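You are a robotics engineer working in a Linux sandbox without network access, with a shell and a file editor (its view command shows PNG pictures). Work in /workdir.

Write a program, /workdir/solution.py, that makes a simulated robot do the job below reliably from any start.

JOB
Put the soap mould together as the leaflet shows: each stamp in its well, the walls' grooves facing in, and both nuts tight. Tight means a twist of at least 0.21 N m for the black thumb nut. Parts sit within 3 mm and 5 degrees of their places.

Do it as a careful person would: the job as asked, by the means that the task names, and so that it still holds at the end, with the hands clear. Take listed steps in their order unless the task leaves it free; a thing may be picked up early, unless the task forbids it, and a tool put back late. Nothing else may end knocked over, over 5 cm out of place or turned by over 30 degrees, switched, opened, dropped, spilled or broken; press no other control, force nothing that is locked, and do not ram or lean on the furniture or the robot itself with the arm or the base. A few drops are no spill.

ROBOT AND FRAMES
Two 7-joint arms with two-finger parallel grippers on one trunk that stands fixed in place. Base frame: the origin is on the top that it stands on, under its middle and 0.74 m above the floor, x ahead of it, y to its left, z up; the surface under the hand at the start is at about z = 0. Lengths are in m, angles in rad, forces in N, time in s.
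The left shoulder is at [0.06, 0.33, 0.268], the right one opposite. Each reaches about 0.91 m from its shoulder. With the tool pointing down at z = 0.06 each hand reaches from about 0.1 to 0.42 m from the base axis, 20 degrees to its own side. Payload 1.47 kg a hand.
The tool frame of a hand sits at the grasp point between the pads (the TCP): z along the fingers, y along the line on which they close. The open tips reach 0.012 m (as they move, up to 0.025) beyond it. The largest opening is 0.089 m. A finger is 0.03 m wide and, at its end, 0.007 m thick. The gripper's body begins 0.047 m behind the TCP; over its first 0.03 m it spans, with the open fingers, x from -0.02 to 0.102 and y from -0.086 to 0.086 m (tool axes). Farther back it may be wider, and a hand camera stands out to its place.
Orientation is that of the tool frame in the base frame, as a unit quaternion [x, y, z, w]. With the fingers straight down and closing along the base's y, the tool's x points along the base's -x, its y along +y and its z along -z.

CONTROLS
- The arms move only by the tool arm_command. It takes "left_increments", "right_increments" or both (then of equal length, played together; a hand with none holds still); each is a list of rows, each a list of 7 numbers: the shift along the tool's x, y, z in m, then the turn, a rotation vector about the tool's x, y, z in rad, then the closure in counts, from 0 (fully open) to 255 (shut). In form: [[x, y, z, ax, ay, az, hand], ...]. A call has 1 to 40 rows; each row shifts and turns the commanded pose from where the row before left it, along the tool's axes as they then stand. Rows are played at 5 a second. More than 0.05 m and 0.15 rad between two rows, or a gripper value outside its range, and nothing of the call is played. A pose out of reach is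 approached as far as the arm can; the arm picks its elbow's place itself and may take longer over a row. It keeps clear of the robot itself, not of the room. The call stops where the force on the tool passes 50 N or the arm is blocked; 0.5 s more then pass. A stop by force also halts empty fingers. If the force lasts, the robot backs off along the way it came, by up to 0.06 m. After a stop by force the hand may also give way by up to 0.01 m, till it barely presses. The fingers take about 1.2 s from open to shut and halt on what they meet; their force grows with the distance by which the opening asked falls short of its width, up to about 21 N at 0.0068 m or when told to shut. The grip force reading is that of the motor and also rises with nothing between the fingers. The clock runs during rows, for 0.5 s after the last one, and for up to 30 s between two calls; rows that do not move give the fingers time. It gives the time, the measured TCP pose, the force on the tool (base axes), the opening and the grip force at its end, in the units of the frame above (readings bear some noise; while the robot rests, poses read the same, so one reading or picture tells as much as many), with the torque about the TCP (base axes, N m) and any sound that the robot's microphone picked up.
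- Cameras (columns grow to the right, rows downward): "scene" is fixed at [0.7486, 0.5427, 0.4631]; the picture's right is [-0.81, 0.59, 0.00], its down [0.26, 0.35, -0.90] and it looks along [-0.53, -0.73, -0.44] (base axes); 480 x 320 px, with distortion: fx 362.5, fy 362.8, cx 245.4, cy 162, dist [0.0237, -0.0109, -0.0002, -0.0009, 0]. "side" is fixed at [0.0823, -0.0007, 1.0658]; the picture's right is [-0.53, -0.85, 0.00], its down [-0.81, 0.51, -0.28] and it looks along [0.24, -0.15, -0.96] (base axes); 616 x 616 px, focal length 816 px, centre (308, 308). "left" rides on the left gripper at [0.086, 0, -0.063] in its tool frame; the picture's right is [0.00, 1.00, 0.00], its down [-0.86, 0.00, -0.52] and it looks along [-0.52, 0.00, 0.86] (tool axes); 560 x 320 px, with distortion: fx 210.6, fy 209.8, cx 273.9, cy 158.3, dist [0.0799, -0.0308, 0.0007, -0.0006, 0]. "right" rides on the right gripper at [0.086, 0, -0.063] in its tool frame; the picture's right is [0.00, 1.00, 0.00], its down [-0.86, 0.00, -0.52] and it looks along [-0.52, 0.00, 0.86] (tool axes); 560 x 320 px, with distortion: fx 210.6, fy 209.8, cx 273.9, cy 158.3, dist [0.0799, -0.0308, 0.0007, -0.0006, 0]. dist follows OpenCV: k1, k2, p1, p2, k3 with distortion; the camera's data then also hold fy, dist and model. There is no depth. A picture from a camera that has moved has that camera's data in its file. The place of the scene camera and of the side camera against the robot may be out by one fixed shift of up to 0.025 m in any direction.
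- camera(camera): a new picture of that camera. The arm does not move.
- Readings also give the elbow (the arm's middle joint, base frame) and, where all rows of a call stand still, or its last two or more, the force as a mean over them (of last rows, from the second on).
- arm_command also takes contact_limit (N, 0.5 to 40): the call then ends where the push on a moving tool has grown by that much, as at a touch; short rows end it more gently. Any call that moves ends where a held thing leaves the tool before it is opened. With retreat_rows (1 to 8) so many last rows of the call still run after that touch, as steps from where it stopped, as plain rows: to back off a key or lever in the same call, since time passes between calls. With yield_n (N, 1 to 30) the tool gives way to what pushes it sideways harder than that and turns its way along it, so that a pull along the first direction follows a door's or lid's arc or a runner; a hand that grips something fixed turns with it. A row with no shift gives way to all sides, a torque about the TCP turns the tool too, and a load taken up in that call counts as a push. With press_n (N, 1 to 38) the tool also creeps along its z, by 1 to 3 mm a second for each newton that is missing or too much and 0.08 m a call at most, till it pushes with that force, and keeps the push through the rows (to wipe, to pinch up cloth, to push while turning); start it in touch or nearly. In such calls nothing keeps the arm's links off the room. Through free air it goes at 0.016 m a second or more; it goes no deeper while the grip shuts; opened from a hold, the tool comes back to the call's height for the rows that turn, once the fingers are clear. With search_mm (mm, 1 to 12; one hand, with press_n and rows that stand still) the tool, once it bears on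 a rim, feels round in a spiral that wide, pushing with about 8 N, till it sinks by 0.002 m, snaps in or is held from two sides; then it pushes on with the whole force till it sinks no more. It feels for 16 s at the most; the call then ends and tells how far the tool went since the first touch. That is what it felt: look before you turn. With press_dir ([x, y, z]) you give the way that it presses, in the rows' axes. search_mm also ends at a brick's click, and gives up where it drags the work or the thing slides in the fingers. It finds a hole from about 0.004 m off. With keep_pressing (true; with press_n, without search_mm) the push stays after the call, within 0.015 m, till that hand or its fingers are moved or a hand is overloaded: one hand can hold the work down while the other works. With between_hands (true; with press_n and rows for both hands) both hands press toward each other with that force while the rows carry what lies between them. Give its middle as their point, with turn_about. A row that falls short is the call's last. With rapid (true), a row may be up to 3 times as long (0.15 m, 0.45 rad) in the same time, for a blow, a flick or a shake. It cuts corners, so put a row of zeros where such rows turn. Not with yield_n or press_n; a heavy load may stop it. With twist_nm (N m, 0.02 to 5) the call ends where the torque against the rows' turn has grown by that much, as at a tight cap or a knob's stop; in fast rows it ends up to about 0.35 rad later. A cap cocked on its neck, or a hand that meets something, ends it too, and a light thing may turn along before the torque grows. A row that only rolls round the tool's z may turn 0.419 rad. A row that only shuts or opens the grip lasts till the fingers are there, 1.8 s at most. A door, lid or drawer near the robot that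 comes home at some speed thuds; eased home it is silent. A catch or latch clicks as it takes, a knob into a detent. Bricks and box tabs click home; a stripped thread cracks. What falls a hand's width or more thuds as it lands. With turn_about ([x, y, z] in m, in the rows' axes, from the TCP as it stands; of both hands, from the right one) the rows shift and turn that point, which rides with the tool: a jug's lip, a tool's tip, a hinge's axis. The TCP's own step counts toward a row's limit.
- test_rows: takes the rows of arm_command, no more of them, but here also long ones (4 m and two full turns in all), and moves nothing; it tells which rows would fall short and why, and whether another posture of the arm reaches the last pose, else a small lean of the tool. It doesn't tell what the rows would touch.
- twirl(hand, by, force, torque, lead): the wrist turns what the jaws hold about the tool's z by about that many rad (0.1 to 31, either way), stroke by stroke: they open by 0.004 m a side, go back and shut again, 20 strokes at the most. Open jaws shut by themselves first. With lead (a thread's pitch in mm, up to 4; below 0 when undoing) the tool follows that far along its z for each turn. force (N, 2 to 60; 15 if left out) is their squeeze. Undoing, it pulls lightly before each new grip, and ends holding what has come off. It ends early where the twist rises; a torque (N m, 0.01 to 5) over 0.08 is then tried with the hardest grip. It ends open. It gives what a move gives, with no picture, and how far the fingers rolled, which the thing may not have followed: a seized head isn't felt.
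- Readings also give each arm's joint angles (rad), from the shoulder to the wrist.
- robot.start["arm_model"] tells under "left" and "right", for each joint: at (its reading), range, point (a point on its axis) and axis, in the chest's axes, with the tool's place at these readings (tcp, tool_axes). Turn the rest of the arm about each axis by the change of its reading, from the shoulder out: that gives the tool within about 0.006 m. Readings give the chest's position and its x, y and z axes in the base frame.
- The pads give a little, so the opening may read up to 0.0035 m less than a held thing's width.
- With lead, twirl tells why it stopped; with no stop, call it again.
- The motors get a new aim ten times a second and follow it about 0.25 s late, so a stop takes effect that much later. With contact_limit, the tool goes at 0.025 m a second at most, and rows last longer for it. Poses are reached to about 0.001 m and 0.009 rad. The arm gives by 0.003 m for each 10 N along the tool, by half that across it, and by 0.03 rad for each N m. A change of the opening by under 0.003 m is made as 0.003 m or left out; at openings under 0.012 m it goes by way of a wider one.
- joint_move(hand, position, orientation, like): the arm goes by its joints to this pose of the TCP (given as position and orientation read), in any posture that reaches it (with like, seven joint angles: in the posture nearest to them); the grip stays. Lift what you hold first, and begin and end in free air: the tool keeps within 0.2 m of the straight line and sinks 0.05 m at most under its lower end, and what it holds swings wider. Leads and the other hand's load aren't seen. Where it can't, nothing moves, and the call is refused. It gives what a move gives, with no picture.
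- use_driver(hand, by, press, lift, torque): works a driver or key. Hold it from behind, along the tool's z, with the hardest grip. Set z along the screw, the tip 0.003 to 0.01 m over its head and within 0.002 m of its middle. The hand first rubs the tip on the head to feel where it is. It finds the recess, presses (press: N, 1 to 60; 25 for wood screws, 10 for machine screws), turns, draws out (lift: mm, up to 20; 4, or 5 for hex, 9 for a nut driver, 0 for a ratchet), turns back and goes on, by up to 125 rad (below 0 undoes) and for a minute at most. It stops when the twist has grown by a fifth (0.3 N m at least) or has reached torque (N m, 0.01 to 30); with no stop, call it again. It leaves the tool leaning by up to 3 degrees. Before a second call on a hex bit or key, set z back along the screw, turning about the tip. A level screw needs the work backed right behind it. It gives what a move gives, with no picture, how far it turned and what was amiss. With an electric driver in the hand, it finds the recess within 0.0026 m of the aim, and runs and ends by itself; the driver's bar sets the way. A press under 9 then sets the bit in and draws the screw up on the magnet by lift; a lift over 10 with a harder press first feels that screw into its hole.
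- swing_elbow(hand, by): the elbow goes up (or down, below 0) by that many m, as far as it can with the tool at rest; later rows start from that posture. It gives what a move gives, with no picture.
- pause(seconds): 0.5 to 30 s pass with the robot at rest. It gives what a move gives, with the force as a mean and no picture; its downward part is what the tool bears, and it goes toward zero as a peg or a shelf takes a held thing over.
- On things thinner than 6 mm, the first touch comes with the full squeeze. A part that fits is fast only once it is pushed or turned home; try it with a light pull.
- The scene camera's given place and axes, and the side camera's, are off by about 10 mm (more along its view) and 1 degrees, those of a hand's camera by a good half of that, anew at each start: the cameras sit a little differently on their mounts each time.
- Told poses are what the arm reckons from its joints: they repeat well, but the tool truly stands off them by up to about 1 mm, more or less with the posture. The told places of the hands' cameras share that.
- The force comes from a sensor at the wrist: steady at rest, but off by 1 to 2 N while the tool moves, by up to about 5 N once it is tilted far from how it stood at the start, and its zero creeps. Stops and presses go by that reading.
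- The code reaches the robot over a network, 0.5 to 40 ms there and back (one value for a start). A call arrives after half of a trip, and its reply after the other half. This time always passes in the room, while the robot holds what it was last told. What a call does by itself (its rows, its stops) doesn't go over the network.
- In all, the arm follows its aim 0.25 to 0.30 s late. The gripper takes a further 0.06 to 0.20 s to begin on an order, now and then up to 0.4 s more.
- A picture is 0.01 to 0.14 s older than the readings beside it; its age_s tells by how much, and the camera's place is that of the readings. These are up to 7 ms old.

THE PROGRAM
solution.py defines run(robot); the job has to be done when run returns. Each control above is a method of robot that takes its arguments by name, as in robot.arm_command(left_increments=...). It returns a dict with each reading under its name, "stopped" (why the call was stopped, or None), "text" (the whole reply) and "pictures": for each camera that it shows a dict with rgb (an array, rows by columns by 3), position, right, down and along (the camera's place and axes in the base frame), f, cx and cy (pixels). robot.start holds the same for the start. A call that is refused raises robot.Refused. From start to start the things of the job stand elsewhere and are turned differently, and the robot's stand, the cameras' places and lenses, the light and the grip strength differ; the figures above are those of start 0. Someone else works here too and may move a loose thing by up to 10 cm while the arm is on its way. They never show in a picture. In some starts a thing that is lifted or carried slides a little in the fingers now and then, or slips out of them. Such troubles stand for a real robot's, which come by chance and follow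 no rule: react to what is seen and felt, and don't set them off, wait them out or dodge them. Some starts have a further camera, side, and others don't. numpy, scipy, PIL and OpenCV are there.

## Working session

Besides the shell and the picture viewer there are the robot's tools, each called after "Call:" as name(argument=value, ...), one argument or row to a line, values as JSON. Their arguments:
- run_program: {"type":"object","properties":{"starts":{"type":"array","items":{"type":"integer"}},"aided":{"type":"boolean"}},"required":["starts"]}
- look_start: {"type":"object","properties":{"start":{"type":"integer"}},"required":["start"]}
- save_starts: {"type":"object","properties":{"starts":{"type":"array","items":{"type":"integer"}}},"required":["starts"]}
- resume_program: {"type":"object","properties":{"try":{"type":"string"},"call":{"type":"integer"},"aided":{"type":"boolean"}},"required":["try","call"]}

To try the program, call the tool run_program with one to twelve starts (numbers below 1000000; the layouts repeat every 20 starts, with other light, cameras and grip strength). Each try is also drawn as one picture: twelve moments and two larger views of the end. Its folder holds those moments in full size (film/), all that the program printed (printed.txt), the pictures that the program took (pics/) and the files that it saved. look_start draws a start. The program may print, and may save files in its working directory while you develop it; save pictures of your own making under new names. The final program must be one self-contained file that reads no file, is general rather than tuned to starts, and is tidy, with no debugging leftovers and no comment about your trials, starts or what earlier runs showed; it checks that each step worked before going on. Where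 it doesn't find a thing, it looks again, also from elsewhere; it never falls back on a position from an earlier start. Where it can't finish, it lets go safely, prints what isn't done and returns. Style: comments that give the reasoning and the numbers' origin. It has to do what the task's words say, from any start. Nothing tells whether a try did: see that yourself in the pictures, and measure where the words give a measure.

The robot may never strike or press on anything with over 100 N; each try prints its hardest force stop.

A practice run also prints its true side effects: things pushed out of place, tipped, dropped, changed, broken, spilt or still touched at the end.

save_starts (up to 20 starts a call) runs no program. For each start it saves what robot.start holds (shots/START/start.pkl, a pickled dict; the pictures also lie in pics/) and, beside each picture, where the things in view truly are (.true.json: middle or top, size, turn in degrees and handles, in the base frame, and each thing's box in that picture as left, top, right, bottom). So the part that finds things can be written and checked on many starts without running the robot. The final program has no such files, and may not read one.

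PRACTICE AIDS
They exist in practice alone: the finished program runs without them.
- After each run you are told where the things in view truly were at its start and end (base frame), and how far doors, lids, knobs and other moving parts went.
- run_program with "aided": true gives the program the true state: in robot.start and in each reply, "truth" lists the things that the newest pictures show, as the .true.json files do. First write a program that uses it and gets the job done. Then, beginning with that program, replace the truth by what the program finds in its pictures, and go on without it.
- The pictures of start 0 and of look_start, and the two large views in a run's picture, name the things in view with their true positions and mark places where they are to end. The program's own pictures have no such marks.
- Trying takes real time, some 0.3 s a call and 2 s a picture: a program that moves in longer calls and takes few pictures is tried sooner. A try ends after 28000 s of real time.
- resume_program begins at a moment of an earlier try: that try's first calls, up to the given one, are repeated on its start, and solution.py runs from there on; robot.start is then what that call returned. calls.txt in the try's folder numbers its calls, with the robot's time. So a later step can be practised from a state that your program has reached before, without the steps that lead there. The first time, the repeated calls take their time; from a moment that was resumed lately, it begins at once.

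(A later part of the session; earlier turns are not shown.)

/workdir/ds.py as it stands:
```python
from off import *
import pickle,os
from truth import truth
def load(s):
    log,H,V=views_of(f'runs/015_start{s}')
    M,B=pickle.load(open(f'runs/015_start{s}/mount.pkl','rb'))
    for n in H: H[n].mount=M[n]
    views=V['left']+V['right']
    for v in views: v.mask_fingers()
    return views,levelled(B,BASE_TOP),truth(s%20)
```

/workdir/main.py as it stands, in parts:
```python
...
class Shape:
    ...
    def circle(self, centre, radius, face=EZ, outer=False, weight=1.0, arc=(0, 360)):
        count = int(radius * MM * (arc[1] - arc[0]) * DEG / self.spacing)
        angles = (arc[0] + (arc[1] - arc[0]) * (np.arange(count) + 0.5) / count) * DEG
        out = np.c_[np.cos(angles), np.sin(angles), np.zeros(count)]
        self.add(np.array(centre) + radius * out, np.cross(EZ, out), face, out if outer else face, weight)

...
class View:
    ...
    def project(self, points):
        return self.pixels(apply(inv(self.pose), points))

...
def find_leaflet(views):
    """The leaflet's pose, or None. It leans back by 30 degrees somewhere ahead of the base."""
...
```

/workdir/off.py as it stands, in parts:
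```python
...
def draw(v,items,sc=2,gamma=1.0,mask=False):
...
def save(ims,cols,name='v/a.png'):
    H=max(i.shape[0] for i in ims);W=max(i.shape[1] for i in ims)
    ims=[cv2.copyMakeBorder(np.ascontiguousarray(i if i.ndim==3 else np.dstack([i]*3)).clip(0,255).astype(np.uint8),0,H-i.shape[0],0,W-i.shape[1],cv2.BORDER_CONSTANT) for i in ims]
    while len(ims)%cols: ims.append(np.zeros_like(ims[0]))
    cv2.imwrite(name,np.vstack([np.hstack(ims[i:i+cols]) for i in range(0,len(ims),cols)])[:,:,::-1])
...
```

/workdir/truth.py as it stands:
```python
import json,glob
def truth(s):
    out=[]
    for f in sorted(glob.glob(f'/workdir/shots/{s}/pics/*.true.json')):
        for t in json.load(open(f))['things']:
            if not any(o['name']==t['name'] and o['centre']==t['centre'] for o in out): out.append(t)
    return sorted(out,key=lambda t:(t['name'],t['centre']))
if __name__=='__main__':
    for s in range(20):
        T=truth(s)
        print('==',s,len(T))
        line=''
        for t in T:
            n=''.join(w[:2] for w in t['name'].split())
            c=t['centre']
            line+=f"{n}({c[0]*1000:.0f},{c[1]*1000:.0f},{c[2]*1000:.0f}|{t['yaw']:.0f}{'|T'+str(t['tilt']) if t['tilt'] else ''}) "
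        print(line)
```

View /workdir/v/a.png

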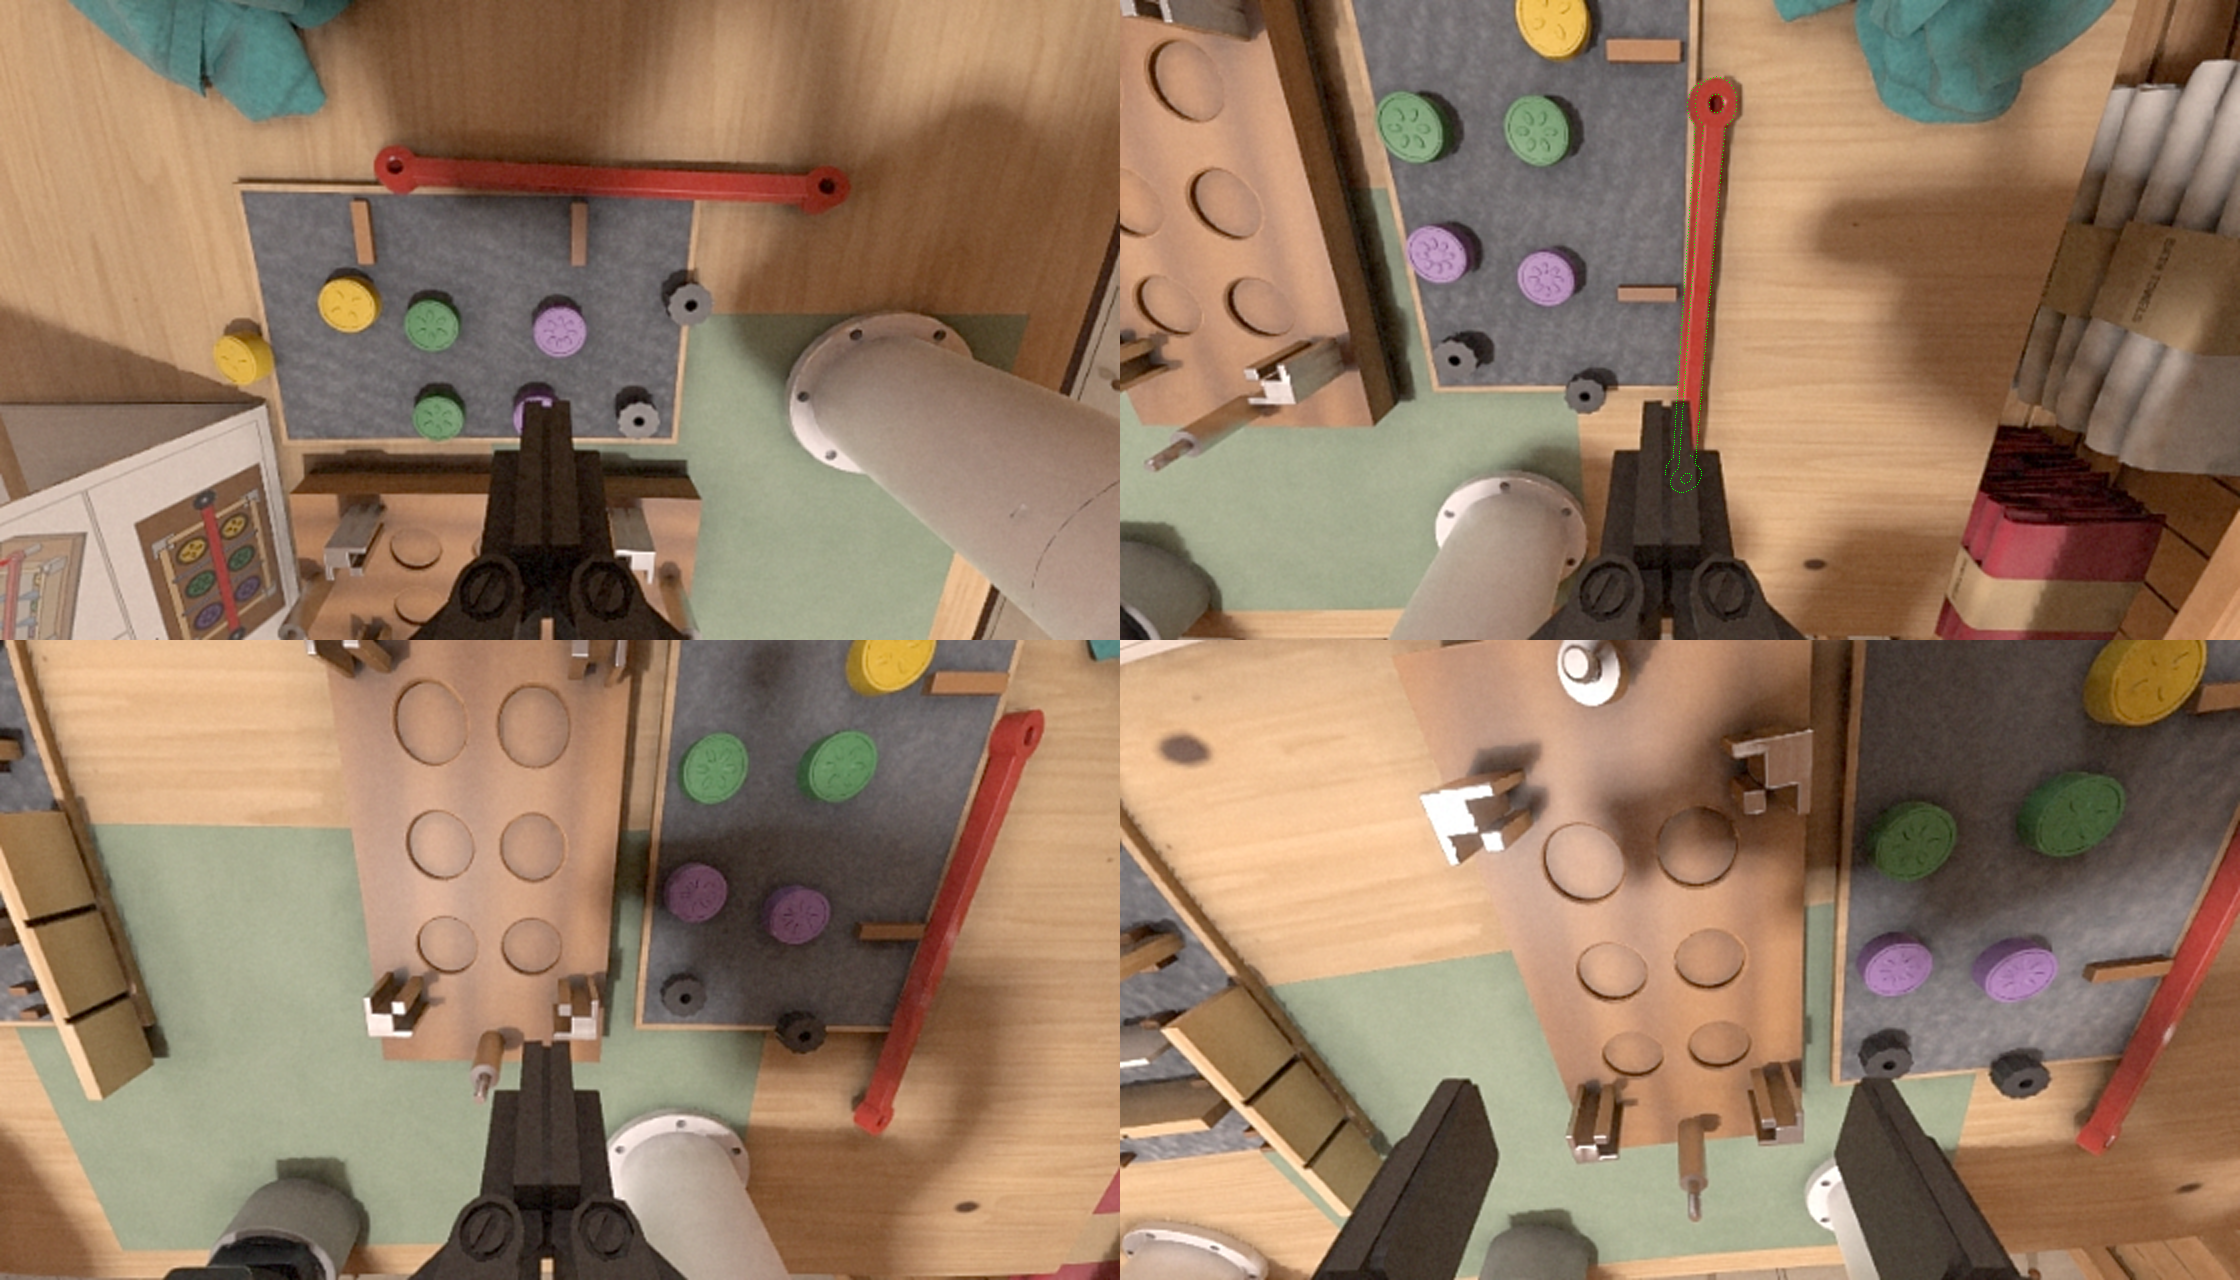

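```bash
cd /workdir && export OMP_NUM_THREADS=1; python - <<'E'
from ds import *
ims=[]
for s in (23,30,34):
    views,B,T=load(s); L=find_leaflet(views); print(s,dev.fmt(L))
    for v in views:
        if v in (views[0],views[12]):
            im=draw(v,[],1,0.7); side=1 if v is views[0] else -1
            for y,c in ((0.555*side,(255,0,0)),(L[1,3]+0.625*side,(0,0,255))):
                for z in (0,0.1):
                    for u in v.project(np.array([[x,y,z] for x in np.arange(0,0.7,0.02)])):
                        if abs(u).max()<2000: cv2.circle(im,tuple(u.round().astype(int)),1,c,-1)
            ims.append(im)
save(ims,2)
E
```

```text
Traceback (most recent call last):
  File "<stdin>", line 4, in <module>
  File "/workdir/ds.py", line 6, in load
    M,B=pickle.load(open(f'runs/015_start{s}/mount.pkl','rb'))
                    ~~~~^^^^^^^^^^^^^^^^^^^^^^^^^^^^^^^^^^^^^
FileNotFoundError: [Errno 2] No such file or directory: 'runs/015_start23/mount.pkl'
```

View /workdir/v/a.png

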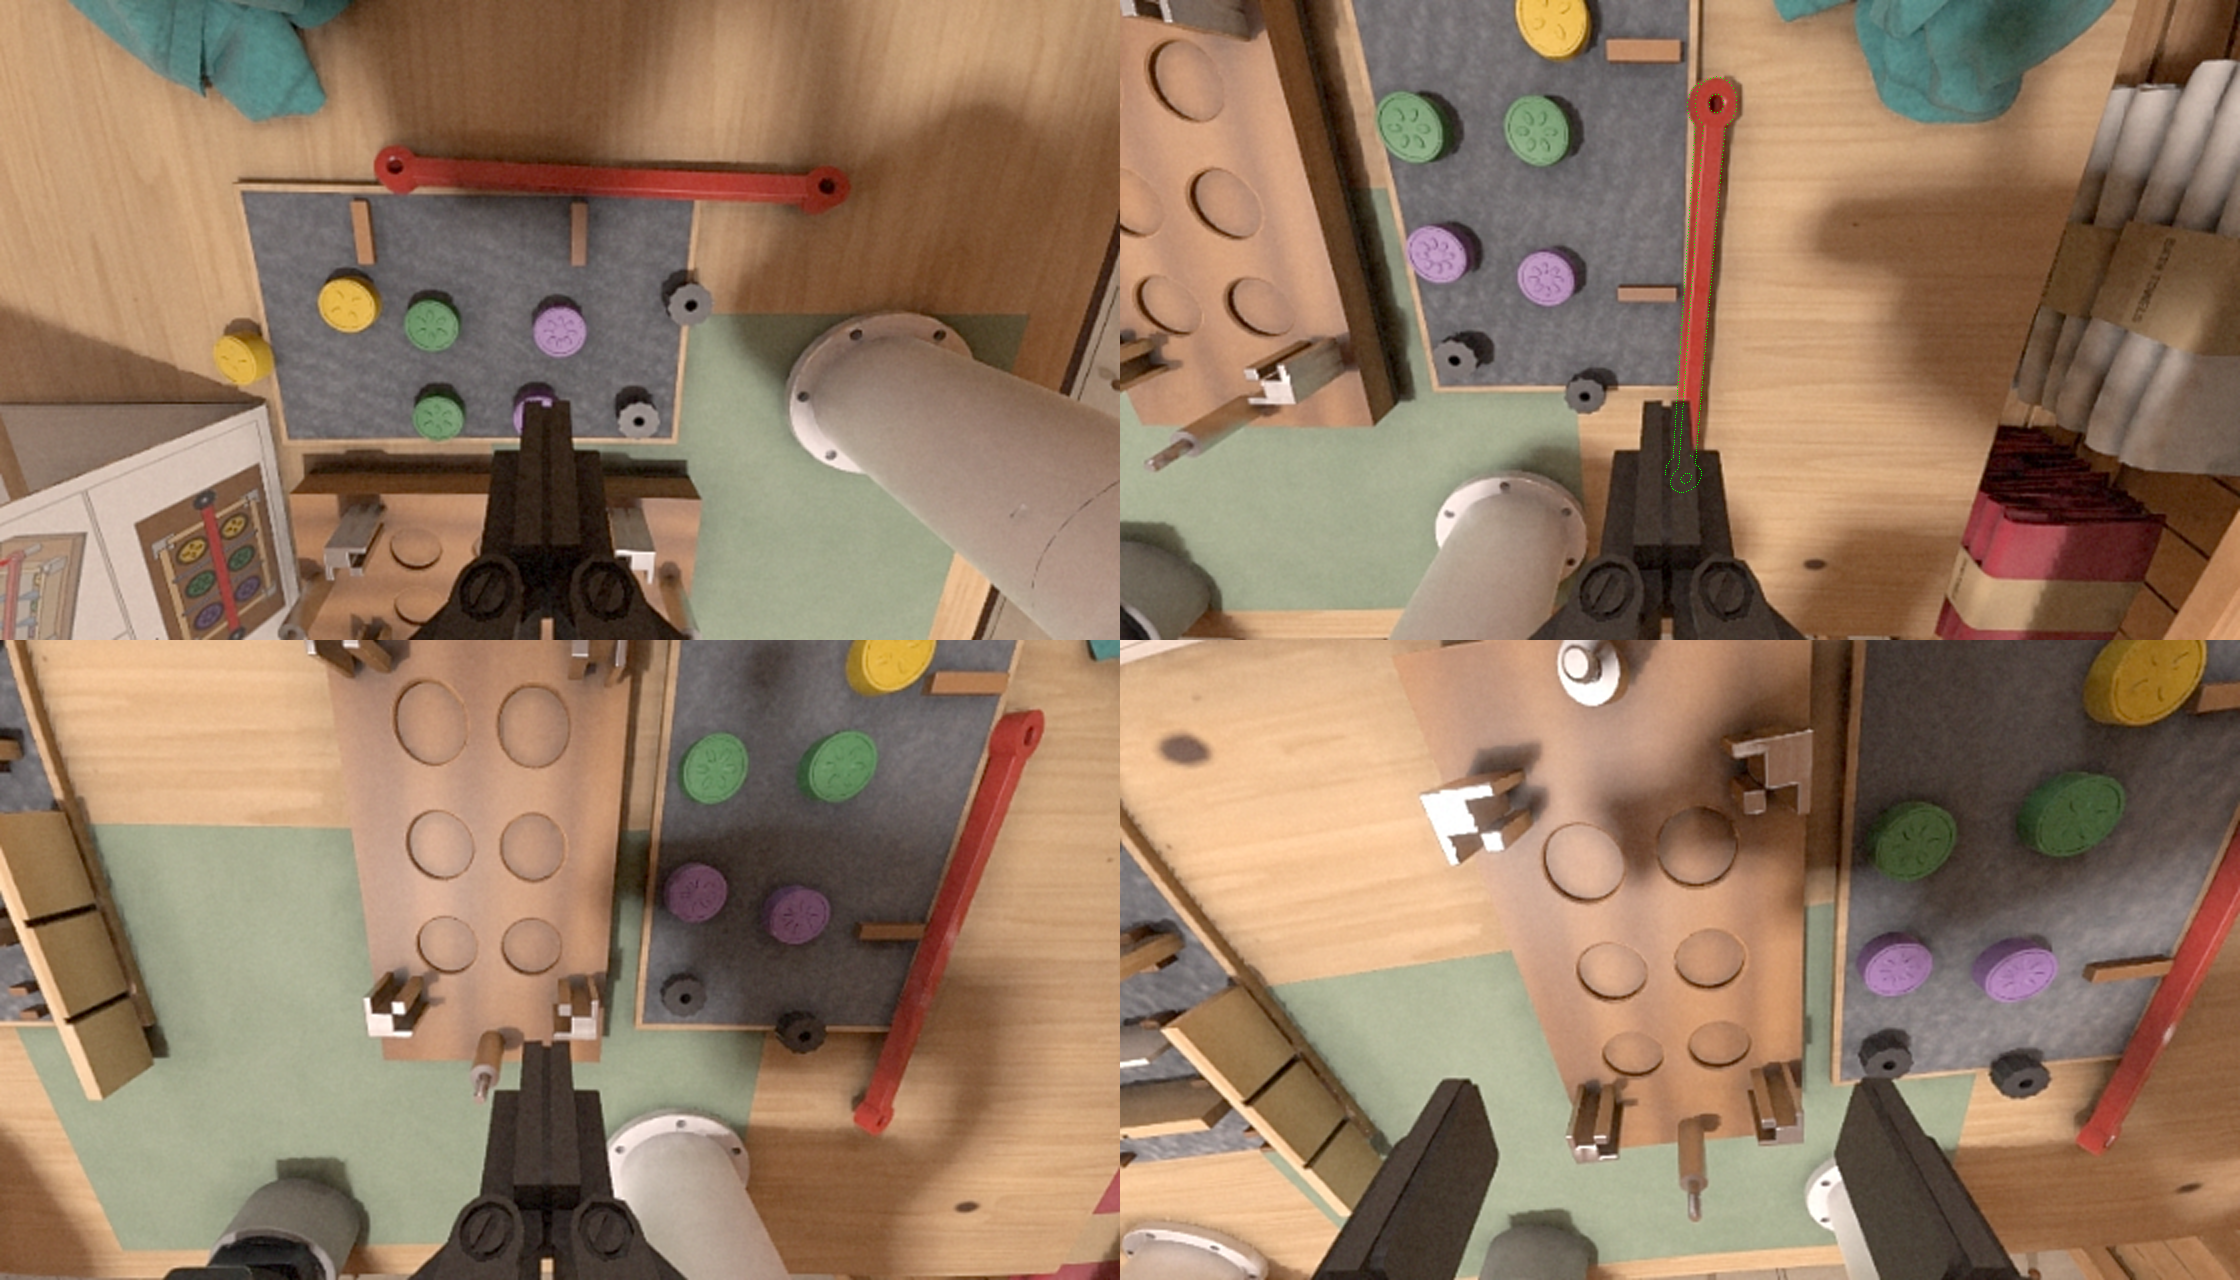

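```bash
cd /workdir && ls && wc -l src/*
```

```text
__pycache__
a.txt
an.py
b.txt
ba0.py
ba1.py
build.sh
cal0_left.npy
dev.py
ds.py
ed.py
exp1.py
final.py
geo.py
geo0.pkl
he.py
lg.py
lib0.py
main.py
mock.py
mont.py
mount0.pkl
off.py
orth0.py
orth1.py
pics
prof.py
replay.txt
rl.py
runs
shots
solution.py
src
src_019
start0
survey_exp.py
t1.py
t10.py
t2.py
t3.py
t4.py
t5.py
t6.py
t7.py
t8.py
t9.py
tri.py
truth.py
v
vlib.py
   73 src/10_head.py
  166 src/15_shapes.py
  114 src/16_parts.py
  205 src/20_view.py
  198 src/30_find.py
  290 src/50_hand.py
  159 src/55_grips.py
  594 src/60_job.py
 1799 total
```

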